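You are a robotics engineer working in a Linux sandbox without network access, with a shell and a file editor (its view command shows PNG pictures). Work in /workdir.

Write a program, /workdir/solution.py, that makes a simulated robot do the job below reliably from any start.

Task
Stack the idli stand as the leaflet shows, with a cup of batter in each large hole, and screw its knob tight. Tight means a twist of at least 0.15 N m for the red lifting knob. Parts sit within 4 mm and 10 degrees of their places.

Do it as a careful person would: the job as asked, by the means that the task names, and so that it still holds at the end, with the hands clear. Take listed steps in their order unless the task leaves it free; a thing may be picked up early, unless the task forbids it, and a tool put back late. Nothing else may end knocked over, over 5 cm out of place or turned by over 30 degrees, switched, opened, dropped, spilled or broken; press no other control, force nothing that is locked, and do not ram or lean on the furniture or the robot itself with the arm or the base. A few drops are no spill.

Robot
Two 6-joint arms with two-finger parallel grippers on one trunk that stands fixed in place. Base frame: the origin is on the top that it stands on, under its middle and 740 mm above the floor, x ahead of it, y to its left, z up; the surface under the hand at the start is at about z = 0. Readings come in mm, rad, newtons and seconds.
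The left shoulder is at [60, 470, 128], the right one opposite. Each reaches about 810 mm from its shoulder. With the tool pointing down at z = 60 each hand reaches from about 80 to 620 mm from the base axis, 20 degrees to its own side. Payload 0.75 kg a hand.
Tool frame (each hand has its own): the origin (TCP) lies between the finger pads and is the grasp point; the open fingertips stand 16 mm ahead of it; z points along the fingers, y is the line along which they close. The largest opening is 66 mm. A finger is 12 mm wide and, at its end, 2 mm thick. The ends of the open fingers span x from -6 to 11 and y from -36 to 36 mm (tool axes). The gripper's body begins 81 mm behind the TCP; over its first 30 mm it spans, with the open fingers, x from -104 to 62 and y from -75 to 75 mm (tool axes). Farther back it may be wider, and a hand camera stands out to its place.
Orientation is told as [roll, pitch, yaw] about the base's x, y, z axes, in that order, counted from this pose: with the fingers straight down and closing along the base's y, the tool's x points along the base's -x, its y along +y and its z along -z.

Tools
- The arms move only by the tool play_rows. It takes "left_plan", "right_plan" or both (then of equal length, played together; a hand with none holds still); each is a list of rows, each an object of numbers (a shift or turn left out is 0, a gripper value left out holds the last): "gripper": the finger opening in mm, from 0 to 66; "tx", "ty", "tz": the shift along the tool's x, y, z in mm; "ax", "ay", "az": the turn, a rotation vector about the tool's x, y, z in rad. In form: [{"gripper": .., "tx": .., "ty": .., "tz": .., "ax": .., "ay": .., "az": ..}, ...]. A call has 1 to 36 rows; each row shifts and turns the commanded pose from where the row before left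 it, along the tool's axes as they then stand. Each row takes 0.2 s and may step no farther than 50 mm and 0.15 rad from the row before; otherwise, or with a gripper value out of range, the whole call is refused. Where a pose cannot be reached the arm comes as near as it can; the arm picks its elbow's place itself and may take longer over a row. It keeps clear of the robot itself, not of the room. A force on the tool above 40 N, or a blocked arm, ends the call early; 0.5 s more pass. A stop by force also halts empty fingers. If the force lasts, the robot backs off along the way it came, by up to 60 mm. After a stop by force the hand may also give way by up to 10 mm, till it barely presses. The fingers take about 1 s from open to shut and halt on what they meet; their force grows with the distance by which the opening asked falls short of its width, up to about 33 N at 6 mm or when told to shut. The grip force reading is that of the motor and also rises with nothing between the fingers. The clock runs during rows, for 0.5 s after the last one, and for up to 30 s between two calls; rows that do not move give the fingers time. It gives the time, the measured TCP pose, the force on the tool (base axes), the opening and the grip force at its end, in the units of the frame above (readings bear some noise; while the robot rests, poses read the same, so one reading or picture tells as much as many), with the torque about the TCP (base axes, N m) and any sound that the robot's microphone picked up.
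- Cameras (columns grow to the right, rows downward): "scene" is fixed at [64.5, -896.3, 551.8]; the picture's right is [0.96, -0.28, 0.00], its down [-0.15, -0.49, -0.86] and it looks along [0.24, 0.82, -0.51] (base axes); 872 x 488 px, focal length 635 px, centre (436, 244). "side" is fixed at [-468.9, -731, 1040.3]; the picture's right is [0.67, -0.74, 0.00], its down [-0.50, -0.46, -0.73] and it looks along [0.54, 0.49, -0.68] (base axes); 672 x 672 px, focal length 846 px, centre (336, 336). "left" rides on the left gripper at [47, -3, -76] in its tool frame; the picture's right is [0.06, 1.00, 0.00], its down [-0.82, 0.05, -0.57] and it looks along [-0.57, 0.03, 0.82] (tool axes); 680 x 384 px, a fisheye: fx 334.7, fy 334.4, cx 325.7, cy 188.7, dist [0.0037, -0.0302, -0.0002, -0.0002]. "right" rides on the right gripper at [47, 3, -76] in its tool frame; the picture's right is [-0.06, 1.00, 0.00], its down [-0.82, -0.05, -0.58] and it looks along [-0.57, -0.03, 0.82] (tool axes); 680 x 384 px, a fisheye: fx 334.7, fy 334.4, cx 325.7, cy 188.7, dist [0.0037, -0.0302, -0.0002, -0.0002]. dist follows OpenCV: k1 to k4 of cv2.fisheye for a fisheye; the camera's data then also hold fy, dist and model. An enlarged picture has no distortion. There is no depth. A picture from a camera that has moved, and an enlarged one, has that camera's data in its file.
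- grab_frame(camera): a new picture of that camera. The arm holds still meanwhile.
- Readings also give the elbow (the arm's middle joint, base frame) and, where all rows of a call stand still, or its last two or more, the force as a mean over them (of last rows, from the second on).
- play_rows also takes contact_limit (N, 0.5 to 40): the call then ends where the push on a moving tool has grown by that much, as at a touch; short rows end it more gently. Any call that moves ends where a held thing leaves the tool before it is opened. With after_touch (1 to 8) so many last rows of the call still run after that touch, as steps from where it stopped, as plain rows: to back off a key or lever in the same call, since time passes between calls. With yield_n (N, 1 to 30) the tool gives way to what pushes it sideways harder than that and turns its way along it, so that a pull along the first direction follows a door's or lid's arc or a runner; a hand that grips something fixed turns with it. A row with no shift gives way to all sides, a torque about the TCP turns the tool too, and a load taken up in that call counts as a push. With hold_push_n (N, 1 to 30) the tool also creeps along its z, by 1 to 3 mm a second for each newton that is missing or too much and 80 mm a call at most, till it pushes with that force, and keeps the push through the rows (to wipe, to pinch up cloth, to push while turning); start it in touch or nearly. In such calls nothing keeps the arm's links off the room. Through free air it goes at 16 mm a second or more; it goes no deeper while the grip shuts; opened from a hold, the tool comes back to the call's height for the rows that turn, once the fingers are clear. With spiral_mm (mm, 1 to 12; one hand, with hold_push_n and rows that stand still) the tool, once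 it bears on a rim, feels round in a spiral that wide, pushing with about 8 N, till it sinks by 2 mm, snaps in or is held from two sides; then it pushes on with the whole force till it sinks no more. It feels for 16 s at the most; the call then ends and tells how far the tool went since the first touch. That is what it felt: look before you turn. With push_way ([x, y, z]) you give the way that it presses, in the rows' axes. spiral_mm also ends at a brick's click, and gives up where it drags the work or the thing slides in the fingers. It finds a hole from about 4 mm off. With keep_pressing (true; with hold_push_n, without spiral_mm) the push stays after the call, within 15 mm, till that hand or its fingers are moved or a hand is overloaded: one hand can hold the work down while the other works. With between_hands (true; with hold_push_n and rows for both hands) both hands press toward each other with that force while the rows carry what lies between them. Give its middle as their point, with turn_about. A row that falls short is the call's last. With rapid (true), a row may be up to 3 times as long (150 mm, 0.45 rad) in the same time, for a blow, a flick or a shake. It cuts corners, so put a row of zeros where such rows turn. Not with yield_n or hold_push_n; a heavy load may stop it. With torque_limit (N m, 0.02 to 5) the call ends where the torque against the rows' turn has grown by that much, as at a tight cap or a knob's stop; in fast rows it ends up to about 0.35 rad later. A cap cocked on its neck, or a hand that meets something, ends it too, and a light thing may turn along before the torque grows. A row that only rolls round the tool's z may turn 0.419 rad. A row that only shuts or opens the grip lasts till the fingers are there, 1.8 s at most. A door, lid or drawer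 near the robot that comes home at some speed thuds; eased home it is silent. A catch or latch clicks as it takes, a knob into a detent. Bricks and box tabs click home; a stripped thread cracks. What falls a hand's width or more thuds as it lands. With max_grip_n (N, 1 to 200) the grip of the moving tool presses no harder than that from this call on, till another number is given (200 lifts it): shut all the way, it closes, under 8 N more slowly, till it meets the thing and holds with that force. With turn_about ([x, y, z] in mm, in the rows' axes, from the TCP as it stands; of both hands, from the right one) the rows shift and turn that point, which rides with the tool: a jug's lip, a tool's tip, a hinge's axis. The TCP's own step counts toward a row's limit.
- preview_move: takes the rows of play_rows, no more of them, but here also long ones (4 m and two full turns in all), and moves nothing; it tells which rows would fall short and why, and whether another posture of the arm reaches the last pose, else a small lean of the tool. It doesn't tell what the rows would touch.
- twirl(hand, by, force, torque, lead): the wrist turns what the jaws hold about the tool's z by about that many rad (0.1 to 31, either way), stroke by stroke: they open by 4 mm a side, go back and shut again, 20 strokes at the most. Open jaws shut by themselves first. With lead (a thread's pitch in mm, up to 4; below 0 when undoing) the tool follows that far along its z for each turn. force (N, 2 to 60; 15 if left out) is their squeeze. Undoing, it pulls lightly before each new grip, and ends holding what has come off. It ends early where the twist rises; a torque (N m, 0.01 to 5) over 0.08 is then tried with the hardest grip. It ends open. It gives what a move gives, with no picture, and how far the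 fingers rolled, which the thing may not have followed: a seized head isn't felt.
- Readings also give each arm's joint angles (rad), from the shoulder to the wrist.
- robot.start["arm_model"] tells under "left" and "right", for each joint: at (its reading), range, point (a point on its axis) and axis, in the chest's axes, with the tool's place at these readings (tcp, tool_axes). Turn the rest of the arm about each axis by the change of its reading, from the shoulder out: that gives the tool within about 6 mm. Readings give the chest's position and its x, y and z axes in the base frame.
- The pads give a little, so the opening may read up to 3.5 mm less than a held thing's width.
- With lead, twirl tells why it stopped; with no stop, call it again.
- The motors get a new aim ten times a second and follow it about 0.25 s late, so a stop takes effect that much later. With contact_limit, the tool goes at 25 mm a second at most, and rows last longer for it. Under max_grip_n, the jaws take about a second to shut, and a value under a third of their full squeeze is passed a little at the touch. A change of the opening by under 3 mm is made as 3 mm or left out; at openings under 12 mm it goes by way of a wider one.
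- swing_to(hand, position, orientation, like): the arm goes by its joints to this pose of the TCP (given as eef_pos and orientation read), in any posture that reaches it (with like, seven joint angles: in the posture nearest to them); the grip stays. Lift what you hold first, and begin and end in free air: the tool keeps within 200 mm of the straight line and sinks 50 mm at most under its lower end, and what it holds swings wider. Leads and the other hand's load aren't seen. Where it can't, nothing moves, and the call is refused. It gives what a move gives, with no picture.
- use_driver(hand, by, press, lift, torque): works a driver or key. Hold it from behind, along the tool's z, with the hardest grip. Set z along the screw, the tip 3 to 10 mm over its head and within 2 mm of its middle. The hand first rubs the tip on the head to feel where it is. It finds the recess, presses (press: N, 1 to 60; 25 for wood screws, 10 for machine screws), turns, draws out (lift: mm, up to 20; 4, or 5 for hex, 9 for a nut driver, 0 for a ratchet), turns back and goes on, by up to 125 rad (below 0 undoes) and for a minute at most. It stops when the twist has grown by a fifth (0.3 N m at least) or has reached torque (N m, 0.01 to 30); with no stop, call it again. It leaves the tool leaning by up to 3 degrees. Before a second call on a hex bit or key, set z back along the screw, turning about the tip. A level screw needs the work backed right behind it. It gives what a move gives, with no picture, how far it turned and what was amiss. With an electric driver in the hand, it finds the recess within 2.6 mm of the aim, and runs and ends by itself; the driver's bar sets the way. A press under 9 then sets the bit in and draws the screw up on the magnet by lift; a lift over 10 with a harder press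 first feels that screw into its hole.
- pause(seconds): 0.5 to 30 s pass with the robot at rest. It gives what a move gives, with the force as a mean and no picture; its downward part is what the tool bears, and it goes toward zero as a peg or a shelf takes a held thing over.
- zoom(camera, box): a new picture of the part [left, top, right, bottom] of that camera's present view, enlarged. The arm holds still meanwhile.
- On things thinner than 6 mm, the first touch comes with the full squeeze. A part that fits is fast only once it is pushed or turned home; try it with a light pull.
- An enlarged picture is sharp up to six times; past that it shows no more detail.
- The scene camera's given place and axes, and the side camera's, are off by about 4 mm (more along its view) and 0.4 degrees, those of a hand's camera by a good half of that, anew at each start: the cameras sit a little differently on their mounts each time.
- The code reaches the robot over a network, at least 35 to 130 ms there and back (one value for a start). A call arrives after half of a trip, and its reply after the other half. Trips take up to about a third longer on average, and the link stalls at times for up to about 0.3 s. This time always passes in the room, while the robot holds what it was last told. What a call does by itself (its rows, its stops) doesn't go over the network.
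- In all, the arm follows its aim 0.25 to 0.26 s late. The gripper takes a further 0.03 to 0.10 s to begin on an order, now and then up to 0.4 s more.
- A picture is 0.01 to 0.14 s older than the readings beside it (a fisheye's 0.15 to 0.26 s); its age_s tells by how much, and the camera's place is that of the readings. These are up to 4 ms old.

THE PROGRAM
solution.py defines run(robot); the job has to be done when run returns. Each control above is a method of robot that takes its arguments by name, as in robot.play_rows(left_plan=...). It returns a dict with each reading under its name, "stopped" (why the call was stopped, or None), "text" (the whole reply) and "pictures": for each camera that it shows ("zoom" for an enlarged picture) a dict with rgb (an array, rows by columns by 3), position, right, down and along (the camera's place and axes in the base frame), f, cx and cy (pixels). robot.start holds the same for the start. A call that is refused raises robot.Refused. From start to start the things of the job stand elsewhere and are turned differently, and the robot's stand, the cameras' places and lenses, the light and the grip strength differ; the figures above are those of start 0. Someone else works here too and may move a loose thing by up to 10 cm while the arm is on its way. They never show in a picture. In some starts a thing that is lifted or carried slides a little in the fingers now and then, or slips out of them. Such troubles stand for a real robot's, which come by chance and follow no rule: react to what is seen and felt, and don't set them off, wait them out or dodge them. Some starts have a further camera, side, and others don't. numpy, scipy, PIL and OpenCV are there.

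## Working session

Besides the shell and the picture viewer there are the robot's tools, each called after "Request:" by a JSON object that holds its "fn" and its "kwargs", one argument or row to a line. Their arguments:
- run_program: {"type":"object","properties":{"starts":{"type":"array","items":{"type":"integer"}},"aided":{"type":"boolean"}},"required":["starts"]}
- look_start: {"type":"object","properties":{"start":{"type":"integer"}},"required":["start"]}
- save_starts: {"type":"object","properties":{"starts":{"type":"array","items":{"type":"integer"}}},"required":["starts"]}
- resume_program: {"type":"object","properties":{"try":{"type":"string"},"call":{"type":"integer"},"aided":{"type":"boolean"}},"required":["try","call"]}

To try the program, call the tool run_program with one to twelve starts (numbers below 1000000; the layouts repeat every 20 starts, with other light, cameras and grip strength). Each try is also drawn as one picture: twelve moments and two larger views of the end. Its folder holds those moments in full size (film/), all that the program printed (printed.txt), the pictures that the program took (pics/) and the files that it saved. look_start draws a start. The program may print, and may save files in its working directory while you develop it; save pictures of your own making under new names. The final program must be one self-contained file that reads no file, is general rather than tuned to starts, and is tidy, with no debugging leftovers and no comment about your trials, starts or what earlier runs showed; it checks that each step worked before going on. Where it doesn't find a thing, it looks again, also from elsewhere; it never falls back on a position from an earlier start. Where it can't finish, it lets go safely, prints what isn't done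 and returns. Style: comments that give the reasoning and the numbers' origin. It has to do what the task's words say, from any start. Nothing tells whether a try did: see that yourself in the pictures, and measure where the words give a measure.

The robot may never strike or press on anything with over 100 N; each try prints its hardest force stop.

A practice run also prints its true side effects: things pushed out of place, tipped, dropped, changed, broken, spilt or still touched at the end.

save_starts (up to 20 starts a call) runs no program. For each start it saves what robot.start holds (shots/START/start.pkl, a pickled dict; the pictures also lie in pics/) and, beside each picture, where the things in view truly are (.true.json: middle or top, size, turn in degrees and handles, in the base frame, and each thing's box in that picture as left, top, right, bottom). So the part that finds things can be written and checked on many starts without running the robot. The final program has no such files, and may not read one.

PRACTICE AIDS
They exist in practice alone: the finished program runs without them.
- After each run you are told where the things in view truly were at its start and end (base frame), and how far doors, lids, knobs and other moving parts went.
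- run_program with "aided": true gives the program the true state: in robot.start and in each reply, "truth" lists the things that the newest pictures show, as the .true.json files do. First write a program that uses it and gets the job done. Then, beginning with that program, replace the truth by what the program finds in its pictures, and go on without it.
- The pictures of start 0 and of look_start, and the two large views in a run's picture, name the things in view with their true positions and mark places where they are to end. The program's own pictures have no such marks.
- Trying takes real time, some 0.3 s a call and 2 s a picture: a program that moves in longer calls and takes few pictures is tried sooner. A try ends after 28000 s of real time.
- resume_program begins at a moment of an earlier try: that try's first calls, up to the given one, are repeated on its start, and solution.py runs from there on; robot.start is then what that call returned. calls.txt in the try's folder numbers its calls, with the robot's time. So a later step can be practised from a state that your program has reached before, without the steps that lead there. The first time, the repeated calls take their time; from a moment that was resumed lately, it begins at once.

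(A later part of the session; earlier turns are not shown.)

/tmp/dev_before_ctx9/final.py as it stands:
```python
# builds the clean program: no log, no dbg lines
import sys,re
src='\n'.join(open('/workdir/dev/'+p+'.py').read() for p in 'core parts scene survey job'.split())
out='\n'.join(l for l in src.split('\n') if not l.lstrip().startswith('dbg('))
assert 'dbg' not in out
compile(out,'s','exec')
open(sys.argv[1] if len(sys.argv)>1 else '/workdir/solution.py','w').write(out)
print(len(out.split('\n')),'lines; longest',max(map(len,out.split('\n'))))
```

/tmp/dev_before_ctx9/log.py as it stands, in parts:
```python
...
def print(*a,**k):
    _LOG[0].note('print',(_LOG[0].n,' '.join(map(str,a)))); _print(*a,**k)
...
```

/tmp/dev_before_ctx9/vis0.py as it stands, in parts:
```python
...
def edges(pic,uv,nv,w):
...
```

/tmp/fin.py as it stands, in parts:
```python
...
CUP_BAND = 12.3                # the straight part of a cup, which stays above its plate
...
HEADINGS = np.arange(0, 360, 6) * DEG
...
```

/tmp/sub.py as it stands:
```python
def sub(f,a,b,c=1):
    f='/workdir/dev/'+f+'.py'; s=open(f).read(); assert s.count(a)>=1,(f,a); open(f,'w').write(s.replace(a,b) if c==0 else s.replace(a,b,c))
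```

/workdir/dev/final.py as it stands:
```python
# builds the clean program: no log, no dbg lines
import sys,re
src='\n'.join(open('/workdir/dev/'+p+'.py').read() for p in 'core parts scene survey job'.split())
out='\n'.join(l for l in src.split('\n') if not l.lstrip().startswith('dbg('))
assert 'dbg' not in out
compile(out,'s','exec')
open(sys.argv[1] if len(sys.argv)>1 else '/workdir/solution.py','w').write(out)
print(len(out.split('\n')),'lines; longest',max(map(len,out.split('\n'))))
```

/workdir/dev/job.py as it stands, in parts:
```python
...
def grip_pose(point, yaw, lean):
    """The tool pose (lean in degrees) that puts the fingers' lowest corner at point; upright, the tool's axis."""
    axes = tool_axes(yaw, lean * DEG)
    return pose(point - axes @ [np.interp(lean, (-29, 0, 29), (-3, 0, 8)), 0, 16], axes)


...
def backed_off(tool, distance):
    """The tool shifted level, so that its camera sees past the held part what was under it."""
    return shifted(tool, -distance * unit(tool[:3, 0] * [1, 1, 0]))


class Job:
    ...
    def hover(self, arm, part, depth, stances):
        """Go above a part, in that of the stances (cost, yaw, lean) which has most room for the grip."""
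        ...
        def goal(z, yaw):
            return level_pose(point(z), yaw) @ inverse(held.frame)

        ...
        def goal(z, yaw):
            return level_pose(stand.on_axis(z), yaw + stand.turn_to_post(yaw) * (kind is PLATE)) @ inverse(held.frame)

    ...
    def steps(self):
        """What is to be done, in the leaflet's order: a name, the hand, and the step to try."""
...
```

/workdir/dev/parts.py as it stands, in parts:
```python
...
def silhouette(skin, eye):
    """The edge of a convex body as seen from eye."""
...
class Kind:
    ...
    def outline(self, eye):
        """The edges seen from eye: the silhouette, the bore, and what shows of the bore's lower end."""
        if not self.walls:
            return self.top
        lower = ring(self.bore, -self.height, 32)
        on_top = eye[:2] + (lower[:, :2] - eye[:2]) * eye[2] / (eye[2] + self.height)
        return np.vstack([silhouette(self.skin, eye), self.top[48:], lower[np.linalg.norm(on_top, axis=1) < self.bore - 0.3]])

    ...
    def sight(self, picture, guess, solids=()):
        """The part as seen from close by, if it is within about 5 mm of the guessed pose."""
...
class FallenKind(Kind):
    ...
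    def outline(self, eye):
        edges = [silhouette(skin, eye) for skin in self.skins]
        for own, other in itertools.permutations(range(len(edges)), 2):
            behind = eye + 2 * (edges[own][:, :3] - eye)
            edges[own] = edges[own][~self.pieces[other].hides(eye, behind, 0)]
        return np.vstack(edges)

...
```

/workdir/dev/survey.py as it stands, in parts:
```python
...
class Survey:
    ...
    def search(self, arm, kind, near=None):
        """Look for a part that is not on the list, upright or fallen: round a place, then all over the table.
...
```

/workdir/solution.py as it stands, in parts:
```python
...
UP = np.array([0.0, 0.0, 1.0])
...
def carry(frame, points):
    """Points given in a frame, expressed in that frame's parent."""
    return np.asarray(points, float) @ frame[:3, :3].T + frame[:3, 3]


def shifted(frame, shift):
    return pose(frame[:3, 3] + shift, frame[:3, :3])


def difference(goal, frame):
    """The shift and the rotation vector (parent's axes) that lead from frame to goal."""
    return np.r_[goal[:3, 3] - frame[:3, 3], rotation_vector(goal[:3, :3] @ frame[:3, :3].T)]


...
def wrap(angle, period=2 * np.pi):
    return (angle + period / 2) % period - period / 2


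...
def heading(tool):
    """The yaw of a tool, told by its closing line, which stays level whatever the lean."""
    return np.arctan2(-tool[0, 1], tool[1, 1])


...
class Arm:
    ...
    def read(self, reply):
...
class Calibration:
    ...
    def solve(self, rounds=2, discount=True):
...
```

```bash
cd /workdir && cat dev/survey.py
```

```text
# ---------------------------------------------------------------- finding the parts

def doubt(group):
    """Orders groups of sightings: many close matches come first."""
    return -sum(seen.match ** 4 for seen in group)


class Survey:
    """Looks over the table with the hand cameras, calibrates the arms and lists the parts."""

    def __init__(self, scene):
        self.scene, self.arms = scene, scene.arms
        self.calibration = Calibration(self.arms)
        self.plate_marks, self.part_marks, self.pictures = [], [], []
        self.misses = []  # parts that were not there at a close look, or that the hand could not get at

    def look_at(self, arm, point, distance, turns=(0, 40, -40), leans=(-18, 0, 15, 30)):
        tool = self.scene.viewpoint(arm, np.asarray(point, float), distance, turns, leans)
        if tool is None:
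            return None
        self.scene.travel(arm, tool)
        return arm.look()

    def look_round(self, arm, point, distance):
        """Pictures of one place from up to three sides."""
        for turn in (0, 70, -70):
            picture = self.look_at(arm, point, distance, (turn, turn + 20, turn - 20), (-10, 5, -25, 20))
            if picture:
                yield picture

    def scan(self, arm, turn=0):
        """Pictures of all that the arm reaches on the table, each place in at least two."""
        inward = -np.sign(arm.shoulder[1])
        for column, bearing in enumerate((0, 27, 54)):
            for radius in (190, 300, 410, 520)[::(-1) ** column]:
                point = arm.shoulder * [1, 1, 0] + rotation(UP * inward * bearing * DEG) @ [radius, 0, 0]
                picture = self.look_at(arm, point, 310, (turn, 0))
                if picture:
                    yield picture

    def calibrate_on_plates(self, picture):
        camera = picture.camera
        for seen in PLATE.find(picture, 14, camera[:3, 3] + 120 * camera[:3, 2], 260):
            frame = seen.in_base
            # Two plates are at least 176 mm apart, and none is moved by more than 100.
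            mark = min((mark for mark in self.plate_marks if level_distance(mark.point, frame[:3, 3]) < 135),
                       key=lambda mark: level_distance(mark.point, frame[:3, 3]), default=None)
            if mark is None or self.calibration.surprise(seen, mark) > 3:  # new, or it was moved
                self.plate_marks = [other for other in self.plate_marks if other is not mark]
                mark = Mark([*frame[:2, 3], 14], yaw_of(frame), 10)
                self.plate_marks.append(mark)
            self.calibration.add(seen, mark)
            self.calibration.solve(3)

    def sightings(self, kind, picture):
        """The parts of this kind in a picture, except what belongs to the leaflet, the robot or the stand."""
        scene = self.scene
        return [seen for seen in kind.find(picture, kind.rest, picture.camera[:3, 3], 260)
                if all(solid.distance(seen.at_height(kind.rest)[None])[0] > 0 for solid in [scene.leaflet, *ROBOT_BODY])
                and level_distance(seen.at_height(kind.rest), scene.stand.tip[:3, 3]) > PLATE.radius]

    @staticmethod
    def agreed(kind, sightings):
        """Groups of sightings that put a part on the same spot, the surest first."""
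        groups = []
        for seen in sorted(sightings, key=lambda seen: -seen.match):
            point = seen.at_height(kind.rest)
            group = next((group for group in groups if level_distance(group[0].at_height(kind.rest), point) < 9), None)
            groups.append([seen]) if group is None else group.append(seen)
        return sorted((group for group in groups if len(group) > 1), key=doubt)

    def first(self):
        scene, calibration = self.scene, self.calibration
        for arm in self.arms:
            self.calibrate_on_plates(arm.whole_picture)
        for arm in self.arms:
            scene.park(arm)
        for turn in (0, 50, -50):
            for arm in self.arms:
                for picture in self.scan(arm, turn):
                    self.calibrate_on_plates(picture)
                    self.pictures.append(picture)
                scene.park(arm)
            # What was seen but once may be a drawing on the leaflet. And plates cannot overlap: the
            # earlier of two such marks is where one stood before it was moved.
            marks = [mark for mark in self.plate_marks if sum(record[-1] is mark for record in calibration.records) > 1]
            self.plate_marks = [mark for index, mark in enumerate(marks, 1)
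                                if all(level_distance(mark.point, later.point) > 160 for later in marks[index:])]
            if len(self.plate_marks) >= 3:
                break
        else:
            raise Stuck('the base and its two plates were not all found')
        calibration.allow_for_moves()
        # The base's sheet stands on feet, 17 mm higher than the plates lie.
        self.plate_marks.sort(key=lambda mark: -mark.point[2])
        for mark, height in zip(self.plate_marks, (STAND_SHEET, PLATE.rest, PLATE.rest)):
            mark.height, mark.height_spread = height, 0.2
        calibration.solve(4)
        base = self.plate_marks[0]
        scene.stand = Stand(base.frame)
        scene.fence_off_leaflet(max(mark.point[0] for mark in self.plate_marks) + PLATE.radius, base.point[1])
        self.part_marks = marks = [(PLATE, mark) for mark in self.plate_marks[1:3]]
        for kind, count in ((CUP, 12), (SPACER, 3), (WASHER, 1), (KNOB, 1)):
            groups = self.agreed(kind, [seen for picture in self.pictures for seen in self.sightings(kind, picture)])
            dbg('groups', kind.name, [(len(g), *g[0].at_height(kind.rest)[:2].round().astype(int).tolist()) for g in groups])
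            for group in groups[:count]:
                marks.append((kind, Mark(group[0].at_height(kind.rest), height_spread=0.3)))
                for seen in group:
                    calibration.add(seen, marks[-1][1], whole=False)
        calibration.solve(4)
        scene.stand, scene.unknown = Stand(base.frame), []
        self.list_parts()

    def list_parts(self):
        """Enter the loose parts where the calibration now puts them. Nothing is to be put back on the washer's pedestal."""
        self.scene.loose = [Part(kind, mark.frame) for kind, mark in self.part_marks]
        self.scene.laid_out = [Part(kind, mark.frame) for kind, mark in self.part_marks if kind is not WASHER]

    def is_doubtful(self, part):
        return sum(miss.kind is part.kind and level_distance(part.point, miss.point) < 5 for miss in self.misses) > 1

    def search(self, arm, kind, near=None):
        """Look for a part that is not on the list, upright or fallen: round a place, then all over the table.

        Tells whether one was found. A doubtful find counts only if there is no other.
        """
        scene, unlisted = self.scene, []
        sightings = {shape: [] for shape in (kind, kind.fallen) if shape}
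        nearby = [] if near is None else self.look_round(arm, [*near[:2], kind.rest], 290)
        for picture in itertools.chain(nearby, self.scan(arm, 0), self.scan(arm, 50)):
            for shape in sightings:
                sightings[shape] += self.sightings(shape, picture)
            groups = [(shape, group) for shape in sightings for group in self.agreed(shape, sightings[shape])]
            found = [Part(shape, self.resting_pose(shape, group))
                     for shape, group in sorted(groups, key=lambda entry: doubt(entry[1]))]
            unlisted = [part for part in found if all(level_distance(part.point, other.point) > kind.radius
                                                      for other in scene.loose if other.kind in sightings)]
            fresh = [part for part in unlisted if not self.is_doubtful(part)]
            if fresh:
                unlisted = fresh
                break
        dbg('search', kind.name, near, [(part.kind.name, part.point.round(1).tolist(), round(yaw_of(part.frame) / DEG)) for part in unlisted])
        scene.loose += unlisted[:1]
        return bool(unlisted)

    @staticmethod
    def resting_pose(kind, group):
        """Where a group's lines of sight meet best."""
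        def scatter(z):
            return np.std([seen.at_height(z) for seen in group], axis=0).sum()

        z = min(kind.rests, key=lambda z: scatter(z) + 0.5 * (z != kind.rest))
        return level_pose(np.mean([seen.at_height(z) for seen in group], axis=0), yaw_of(group[0].in_base))

    def sight_stand(self, picture, newcomers=()):
        """Correct the stand's place by a picture from close by; tells whether it shows the stand there.

        A part in hand hides too much to tell a turn or a tilt from a shift; then only the shift is
        sought. newcomers are parts that were just put on.
        """
        stand = self.scene.stand
        load = [solid.at(picture.tool) for solid in self.scene.load(picture.arm)]
        guess, turns, turn, tilt = stand.plate, [0], 0.0005, 0.0005
        if not load:
            guess, turns, turn = stand.tipped([*stand.parts, *newcomers]), np.arange(-7, 8) * DEG, 0.03
            tilt = 0.015 if stand.has_play else 0.002
        solids = load + stand.solids([TIERS]) + [solid for part in newcomers for solid in part.solids(guess)]
        guess = picture.seek(stand.outline, guess, 4, turns, solids)
        seen = picture.fit(stand.outline, guess, [2, 2, 0.3, tilt, tilt, turn], 2, solids)
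        dbg('stand', seen and (round(seen.match, 2), round(seen.cover, 2), (difference(seen.in_base, stand.plate) * [1, 1, 1, 57, 57, 57])[[0, 1, 3, 4, 5]].round(1)), round(stand.turn_to_post(yaw_of(stand.plate)) / DEG, 1))
        if seen is None or seen.match < 0.5:
            return False
        stand.set_plate(pose(seen.at_height(stand.plate[2, 3]), seen.in_base[:3, :3]))
        return True

    def sight_post(self, picture):
        """The same by the post's top, enlarged from that picture; plates have play, so this is surer."""
        stand = self.scene.stand
        picture = picture.arm.look_closely(stand.tip[:3, 3], 30)
        solids = [solid for part in stand.parts if part.kind is WASHER for solid in part.solids(stand.plate)]
        guess = picture.seek(post_outline, stand.tip, 4, np.arange(-8, 9, 2) * DEG, solids)
        seen = picture.fit(post_outline, guess, [2, 2, 0.05, 0.001, 0.001, 0.05], 0.4, solids)
        dbg('post', seen and (round(seen.match, 2), round(seen.cover, 2), difference(seen.in_base, stand.tip)[[0, 1, 5]].round(3)))
        if seen is None or seen.match < 0.55:
            return False
        stand.set_tip(level_pose(seen.at_height(stand.tip[2, 3]), yaw_of(seen.in_base)))
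        return True

    def find_stand(self, arm):
        """Find the stand from above, even if it was moved by 10 cm."""
        stand = self.scene.stand
        for picture in self.look_round(arm, stand.plate[:3, 3], 260):
            if self.sight_stand(picture):
                return
            known = stand.plate
            yaws = yaw_of(known) + np.arange(-42, 43, 6) * DEG  # the holes repeat every 90 degrees
            for guess in picture.matches(stand.outline(UP * 260), known[2, 3], known[:3, 3], 130, 2.0, yaws, 0.1)[:3]:
                stand.set_plate(guess)
                if self.sight_stand(picture):
                    return
            stand.set_plate(known)
        raise Setback('the stand is not to be seen')

    def circle_stand(self, arm, mark):
        """Calibrate on the stand from close by, in postures like those of the work."""
        for turn, lean, distance in ((0, 15, 210), (60, -10, 200), (100, -29, 190), (145, -25, 230),
                                     (30, 0, 250), (-50, -10, 200), (-100, -29, 190), (-145, -25, 230)):
            picture = self.look_at(arm, mark.point, distance, (turn, turn + 15, turn - 15), (lean, lean + 12))
            if picture is None:
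                continue
            # An arm that has seen little of the plates so far may still be centimetres off.
            guess = next((seen.in_base for seen in PLATE.find(picture, STAND_SHEET, mark.point, 50)), mark.frame)
            seen = picture.fit(PLATE.outline, guess, PLATE.spread, 5, Stand(guess).solids([TIERS]))
            dbg('circle', seen and (round(seen.match, 2), round(seen.cover, 2), round(self.calibration.surprise(seen, mark), 1)))
            if seen and seen.match > 0.7 and seen.cover > 0.35 and self.calibration.surprise(seen, mark) < 3:
                self.calibration.add(seen, mark)
                self.calibration.solve()
                self.scene.stand = Stand(level_pose([*mark.point[:2], STAND_SHEET], mark.state[3]))

    def free_spot(self):
        """Where both arms can work on the stand, and its feet stay off the green trays and the parts."""
        scene = self.scene
        points = np.array([(x, y, 5.0) for x in range(90, 340, 6) for y in range(-200, 201, 3)])
        votes = np.zeros(len(points))
        for picture in self.pictures:
            colours, shown = picture.colours(points, scene.things())
            votes += shown * np.where(is_green(colours), 1, -1)
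        trays = points[votes > 0]

        def merit(spot):
            room = min(np.linalg.norm(trays[:, :2] - spot[:2], axis=1).min(initial=999),
                       *(level_distance(part.point, spot) - part.kind.radius for part in scene.loose))
            # The feet stand out to 84 mm. A vertical hand reaches 532 mm from its shoulder at the knob's
            # height. Nearer than x = 220 the trunk begins to crowd the hands.
            beyond = max(max(level_distance(arm.shoulder, spot) for arm in self.arms) - 518, 0)
            return min(room, 91) - beyond - 0.05 * level_distance(spot, np.array([220, 5]))

        spot = max((np.array([x, y, STAND_SHEET]) for x in range(180, 241, 5) for y in range(-60, 61, 2)), key=merit)
        dbg('spot', spot, merit(spot), np.linalg.norm(trays[:, :2] - spot[:2], axis=1).min(initial=999))
        return spot
```

```bash
cd /workdir && python3 dev/final.py && (python3 -m pyflakes solution.py 2>&1 | head; true) && python3 - <<'EOF'
import ast,re,collections
src=open('/workdir/solution.py').read(); t=ast.parse(src)
names=collections.Counter(re.findall(r'[A-Za-z_]\w*',src))
for n in ast.walk(t):
    if isinstance(n,(ast.FunctionDef,ast.ClassDef)) and names[n.name]<2: print('unused',n.name)
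    if isinstance(n,ast.FunctionDef):
        st={x.id for x in ast.walk(n) if isinstance(x,ast.Name) and isinstance(x.ctx,ast.Store)}|{a.arg for a in n.args.args}
        ld={x.id for x in ast.walk(n) if isinstance(x,ast.Name) and isinstance(x.ctx,ast.Load)}
        u=st-ld-{'_','self'}
        if u: print('unused local',n.name,u)
for n in t.body:
    if isinstance(n,ast.Assign):
        for x in ast.walk(n.targets[0]):
            if isinstance(x,ast.Name) and names[x.id]<2: print('unused const',x.id)
print([i+1 for i,l in enumerate(src.split('\n')) if len(l)>125])
print([l for l in src.split('\n') if re.search(r'\b(run \d|start \d|trial|tried out|debug|TODO)\b',l)])
EOF
grep -n -B3 "^# -----" solution.py | grep -c "^[0-9]*-$"; grep -c "^# -----" solution.py; cp solution.py dev/final_A.py
```

```text
2086 lines; longest 130
python3.13: No module named pyflakes
[854, 1889, 1903]
['        angles = self.angles_for(goal, angles, lambda trial: self.true_chain(trial, torques))']
16
8
```

```bash
cd /workdir && awk 'length>120{print FILENAME":"FNR": "length": "$0}' dev/core.py dev/parts.py dev/scene.py dev/survey.py dev/job.py | grep -v "dbg("
```

```text
dev/core.py:639: 125:         rows = 10 * max(np.linalg.norm(steps[:, :3], axis=1).max() / pace, np.linalg.norm(steps[:, 3:], axis=1).max() / 0.11)
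dev/core.py:758: 124:                 best = max(best, (pull @ np.linalg.solve(own - shared.T @ self.covariance @ shared, pull), indices[:count]))
dev/parts.py:60: 126:         return np.vstack([silhouette(self.skin, eye), self.top[48:], lower[np.linalg.norm(on_top, axis=1) < self.bore - 0.3]])
dev/parts.py:113: 121:             seen = self.sight(picture, shifted(guess, (guess[:3, 3] - eye) * (z - guess[2, 3]) / (guess[2, 3] - eye[2])))
dev/parts.py:177: 121:         return np.vstack([super().outline(eye), np.c_[carry(self.own, edges[:, :3]), edges[:, 3:] @ self.own[:3, :3].T]])
dev/scene.py:126: 122:                   and all(level_distance(gone.point, part.point) > kind.radius + part.kind.radius for part in self.loose)]
dev/scene.py:164: 125:                 mishaps = sum(any(np.linalg.norm(difference(mishap, tool) * [1, 1, 1, 100, 100, 100]) < 50 for tool in poses)
dev/survey.py:116: 124:         """Enter the loose parts where the calibration now puts them. Nothing is to be put back on the washer's pedestal."""
dev/job.py:94: 124:             yaw, lean = self.hover(arm, part, depth, [(abs(lean), yaw, lean) for yaw in HEADINGS for lean in (0, -10, -20)])
dev/job.py:125: 124:         options = [(cost + abs(wrap(yaw - heading(arm.tool))), [grip_pose(part.point + UP * z, yaw, lean) for z in heights])
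dev/job.py:347: 122:         seats = [seat for seat in HOLES + UP * CUP_BAND if not any(np.allclose(seat, part.point) for part in stand.parts)]
dev/job.py:394: 130:         options = [(0, [grip_pose(stand.on_axis(z - depth), yaw, LOOKING_DOWN) for z in (over + 15, lowest)]) for yaw in HEADINGS]
dev/job.py:409: 126:         options = [(0, [goal(over, yaw), goal(lowest, yaw), aside(yaw), backed_off(goal(over, yaw), 40)]) for yaw in HEADINGS]
```

```bash
cd /workdir && python3 - <<'EOF'
exec(open('/tmp/sub.py').read())
sub('core','''        rows = 10 * max(np.linalg.norm(steps[:, :3], axis=1).max() / pace, np.linalg.norm(steps[:, 3:], axis=1).max() / 0.11)
''','''        rows = 10 * max(np.linalg.norm(steps[:, :3], axis=1).max() / pace,
                        np.linalg.norm(steps[:, 3:], axis=1).max() / 0.11)
''')
sub('core','''                best = max(best, (pull @ np.linalg.solve(own - shared.T @ self.covariance @ shared, pull), indices[:count]))
''','''                explained = pull @ np.linalg.solve(own - shared.T @ self.covariance @ shared, pull)
                best = max(best, (explained, indices[:count]))
''')
sub('parts','''        return np.vstack([silhouette(self.skin, eye), self.top[48:], lower[np.linalg.norm(on_top, axis=1) < self.bore - 0.3]])
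''','''        in_view = np.linalg.norm(on_top, axis=1) < self.bore - 0.3
        return np.vstack([silhouette(self.skin, eye), self.top[48:], lower[in_view]])
''')
sub('parts','''            seen = self.sight(picture, shifted(guess, (guess[:3, 3] - eye) * (z - guess[2, 3]) / (guess[2, 3] - eye[2])))
''','''            along_sight = (guess[:3, 3] - eye) * (z - guess[2, 3]) / (guess[2, 3] - eye[2])
            seen = self.sight(picture, shifted(guess, along_sight))
''')
sub('parts','''        return np.vstack([super().outline(eye), np.c_[carry(self.own, edges[:, :3]), edges[:, 3:] @ self.own[:3, :3].T]])
''','''        edges = np.c_[carry(self.own, edges[:, :3]), edges[:, 3:] @ self.own[:3, :3].T]
        return np.vstack([super().outline(eye), edges])
''')
sub('scene','''kind.radius + part.kind.radius for part in self.loose)]
''','''kind.radius + part.kind.radius
                          for part in self.loose)]
''')
sub('scene','''                mishaps = sum(any(np.linalg.norm(difference(mishap, tool) * [1, 1, 1, 100, 100, 100]) < 50 for tool in poses)
                              for mishap in self.mishaps)
''','''                mishaps = sum(any(np.linalg.norm(difference(mishap, tool) * [1, 1, 1, 100, 100, 100]) < 50
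                                  for tool in poses) for mishap in self.mishaps)
''')
sub('survey','''Enter the loose parts where the calibration now puts them. Nothing is to be put back on the washer's pedestal.''','''Enter the loose parts where the calibration now puts them. Nothing may go back on the washer's pedestal.''')
sub('job','''            yaw, lean = self.hover(arm, part, depth, [(abs(lean), yaw, lean) for yaw in HEADINGS for lean in (0, -10, -20)])
''','''            stances = [(abs(lean), yaw, lean) for yaw in HEADINGS for lean in (0, -10, -20)]
            yaw, lean = self.hover(arm, part, depth, stances)
''')
sub('job','''        options = [(cost + abs(wrap(yaw - heading(arm.tool))), [grip_pose(part.point + UP * z, yaw, lean) for z in heights])
                   for cost, yaw, lean in stances]
''','''        options = [(cost + abs(wrap(yaw - heading(arm.tool))),
                    [grip_pose(part.point + UP * z, yaw, lean) for z in heights]) for cost, yaw, lean in stances]
''')
sub('job','''HOLES + UP * CUP_BAND if not any(np''','''HOLES + UP * CUP_BAND
                 if not any(np''')
sub('job','''for z in (over + 15, lowest)]) for yaw in HEADINGS]''','''for z in (over + 15, lowest)])
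                   for yaw in HEADINGS]''')
sub('job','''backed_off(goal(over, yaw), 40)]) for yaw in HEADINGS]''','''backed_off(goal(over, yaw), 40)])
                   for yaw in HEADINGS]''')
EOF
python3 dev/final.py && cp solution.py dev/final_A.py && python3 dev/mock.py 7 8 | grep -v SLOW
```

```text
2096 lines; longest 120
Done: the stand is stacked, and its knob is tightened to about 0.36 N m.
   calls 423 pics 112 clock 1140 cpu 45
Done: the stand is stacked, and its knob is tightened to about 0.36 N m.
   calls 427 pics 112 clock 1155 cpu 50
```

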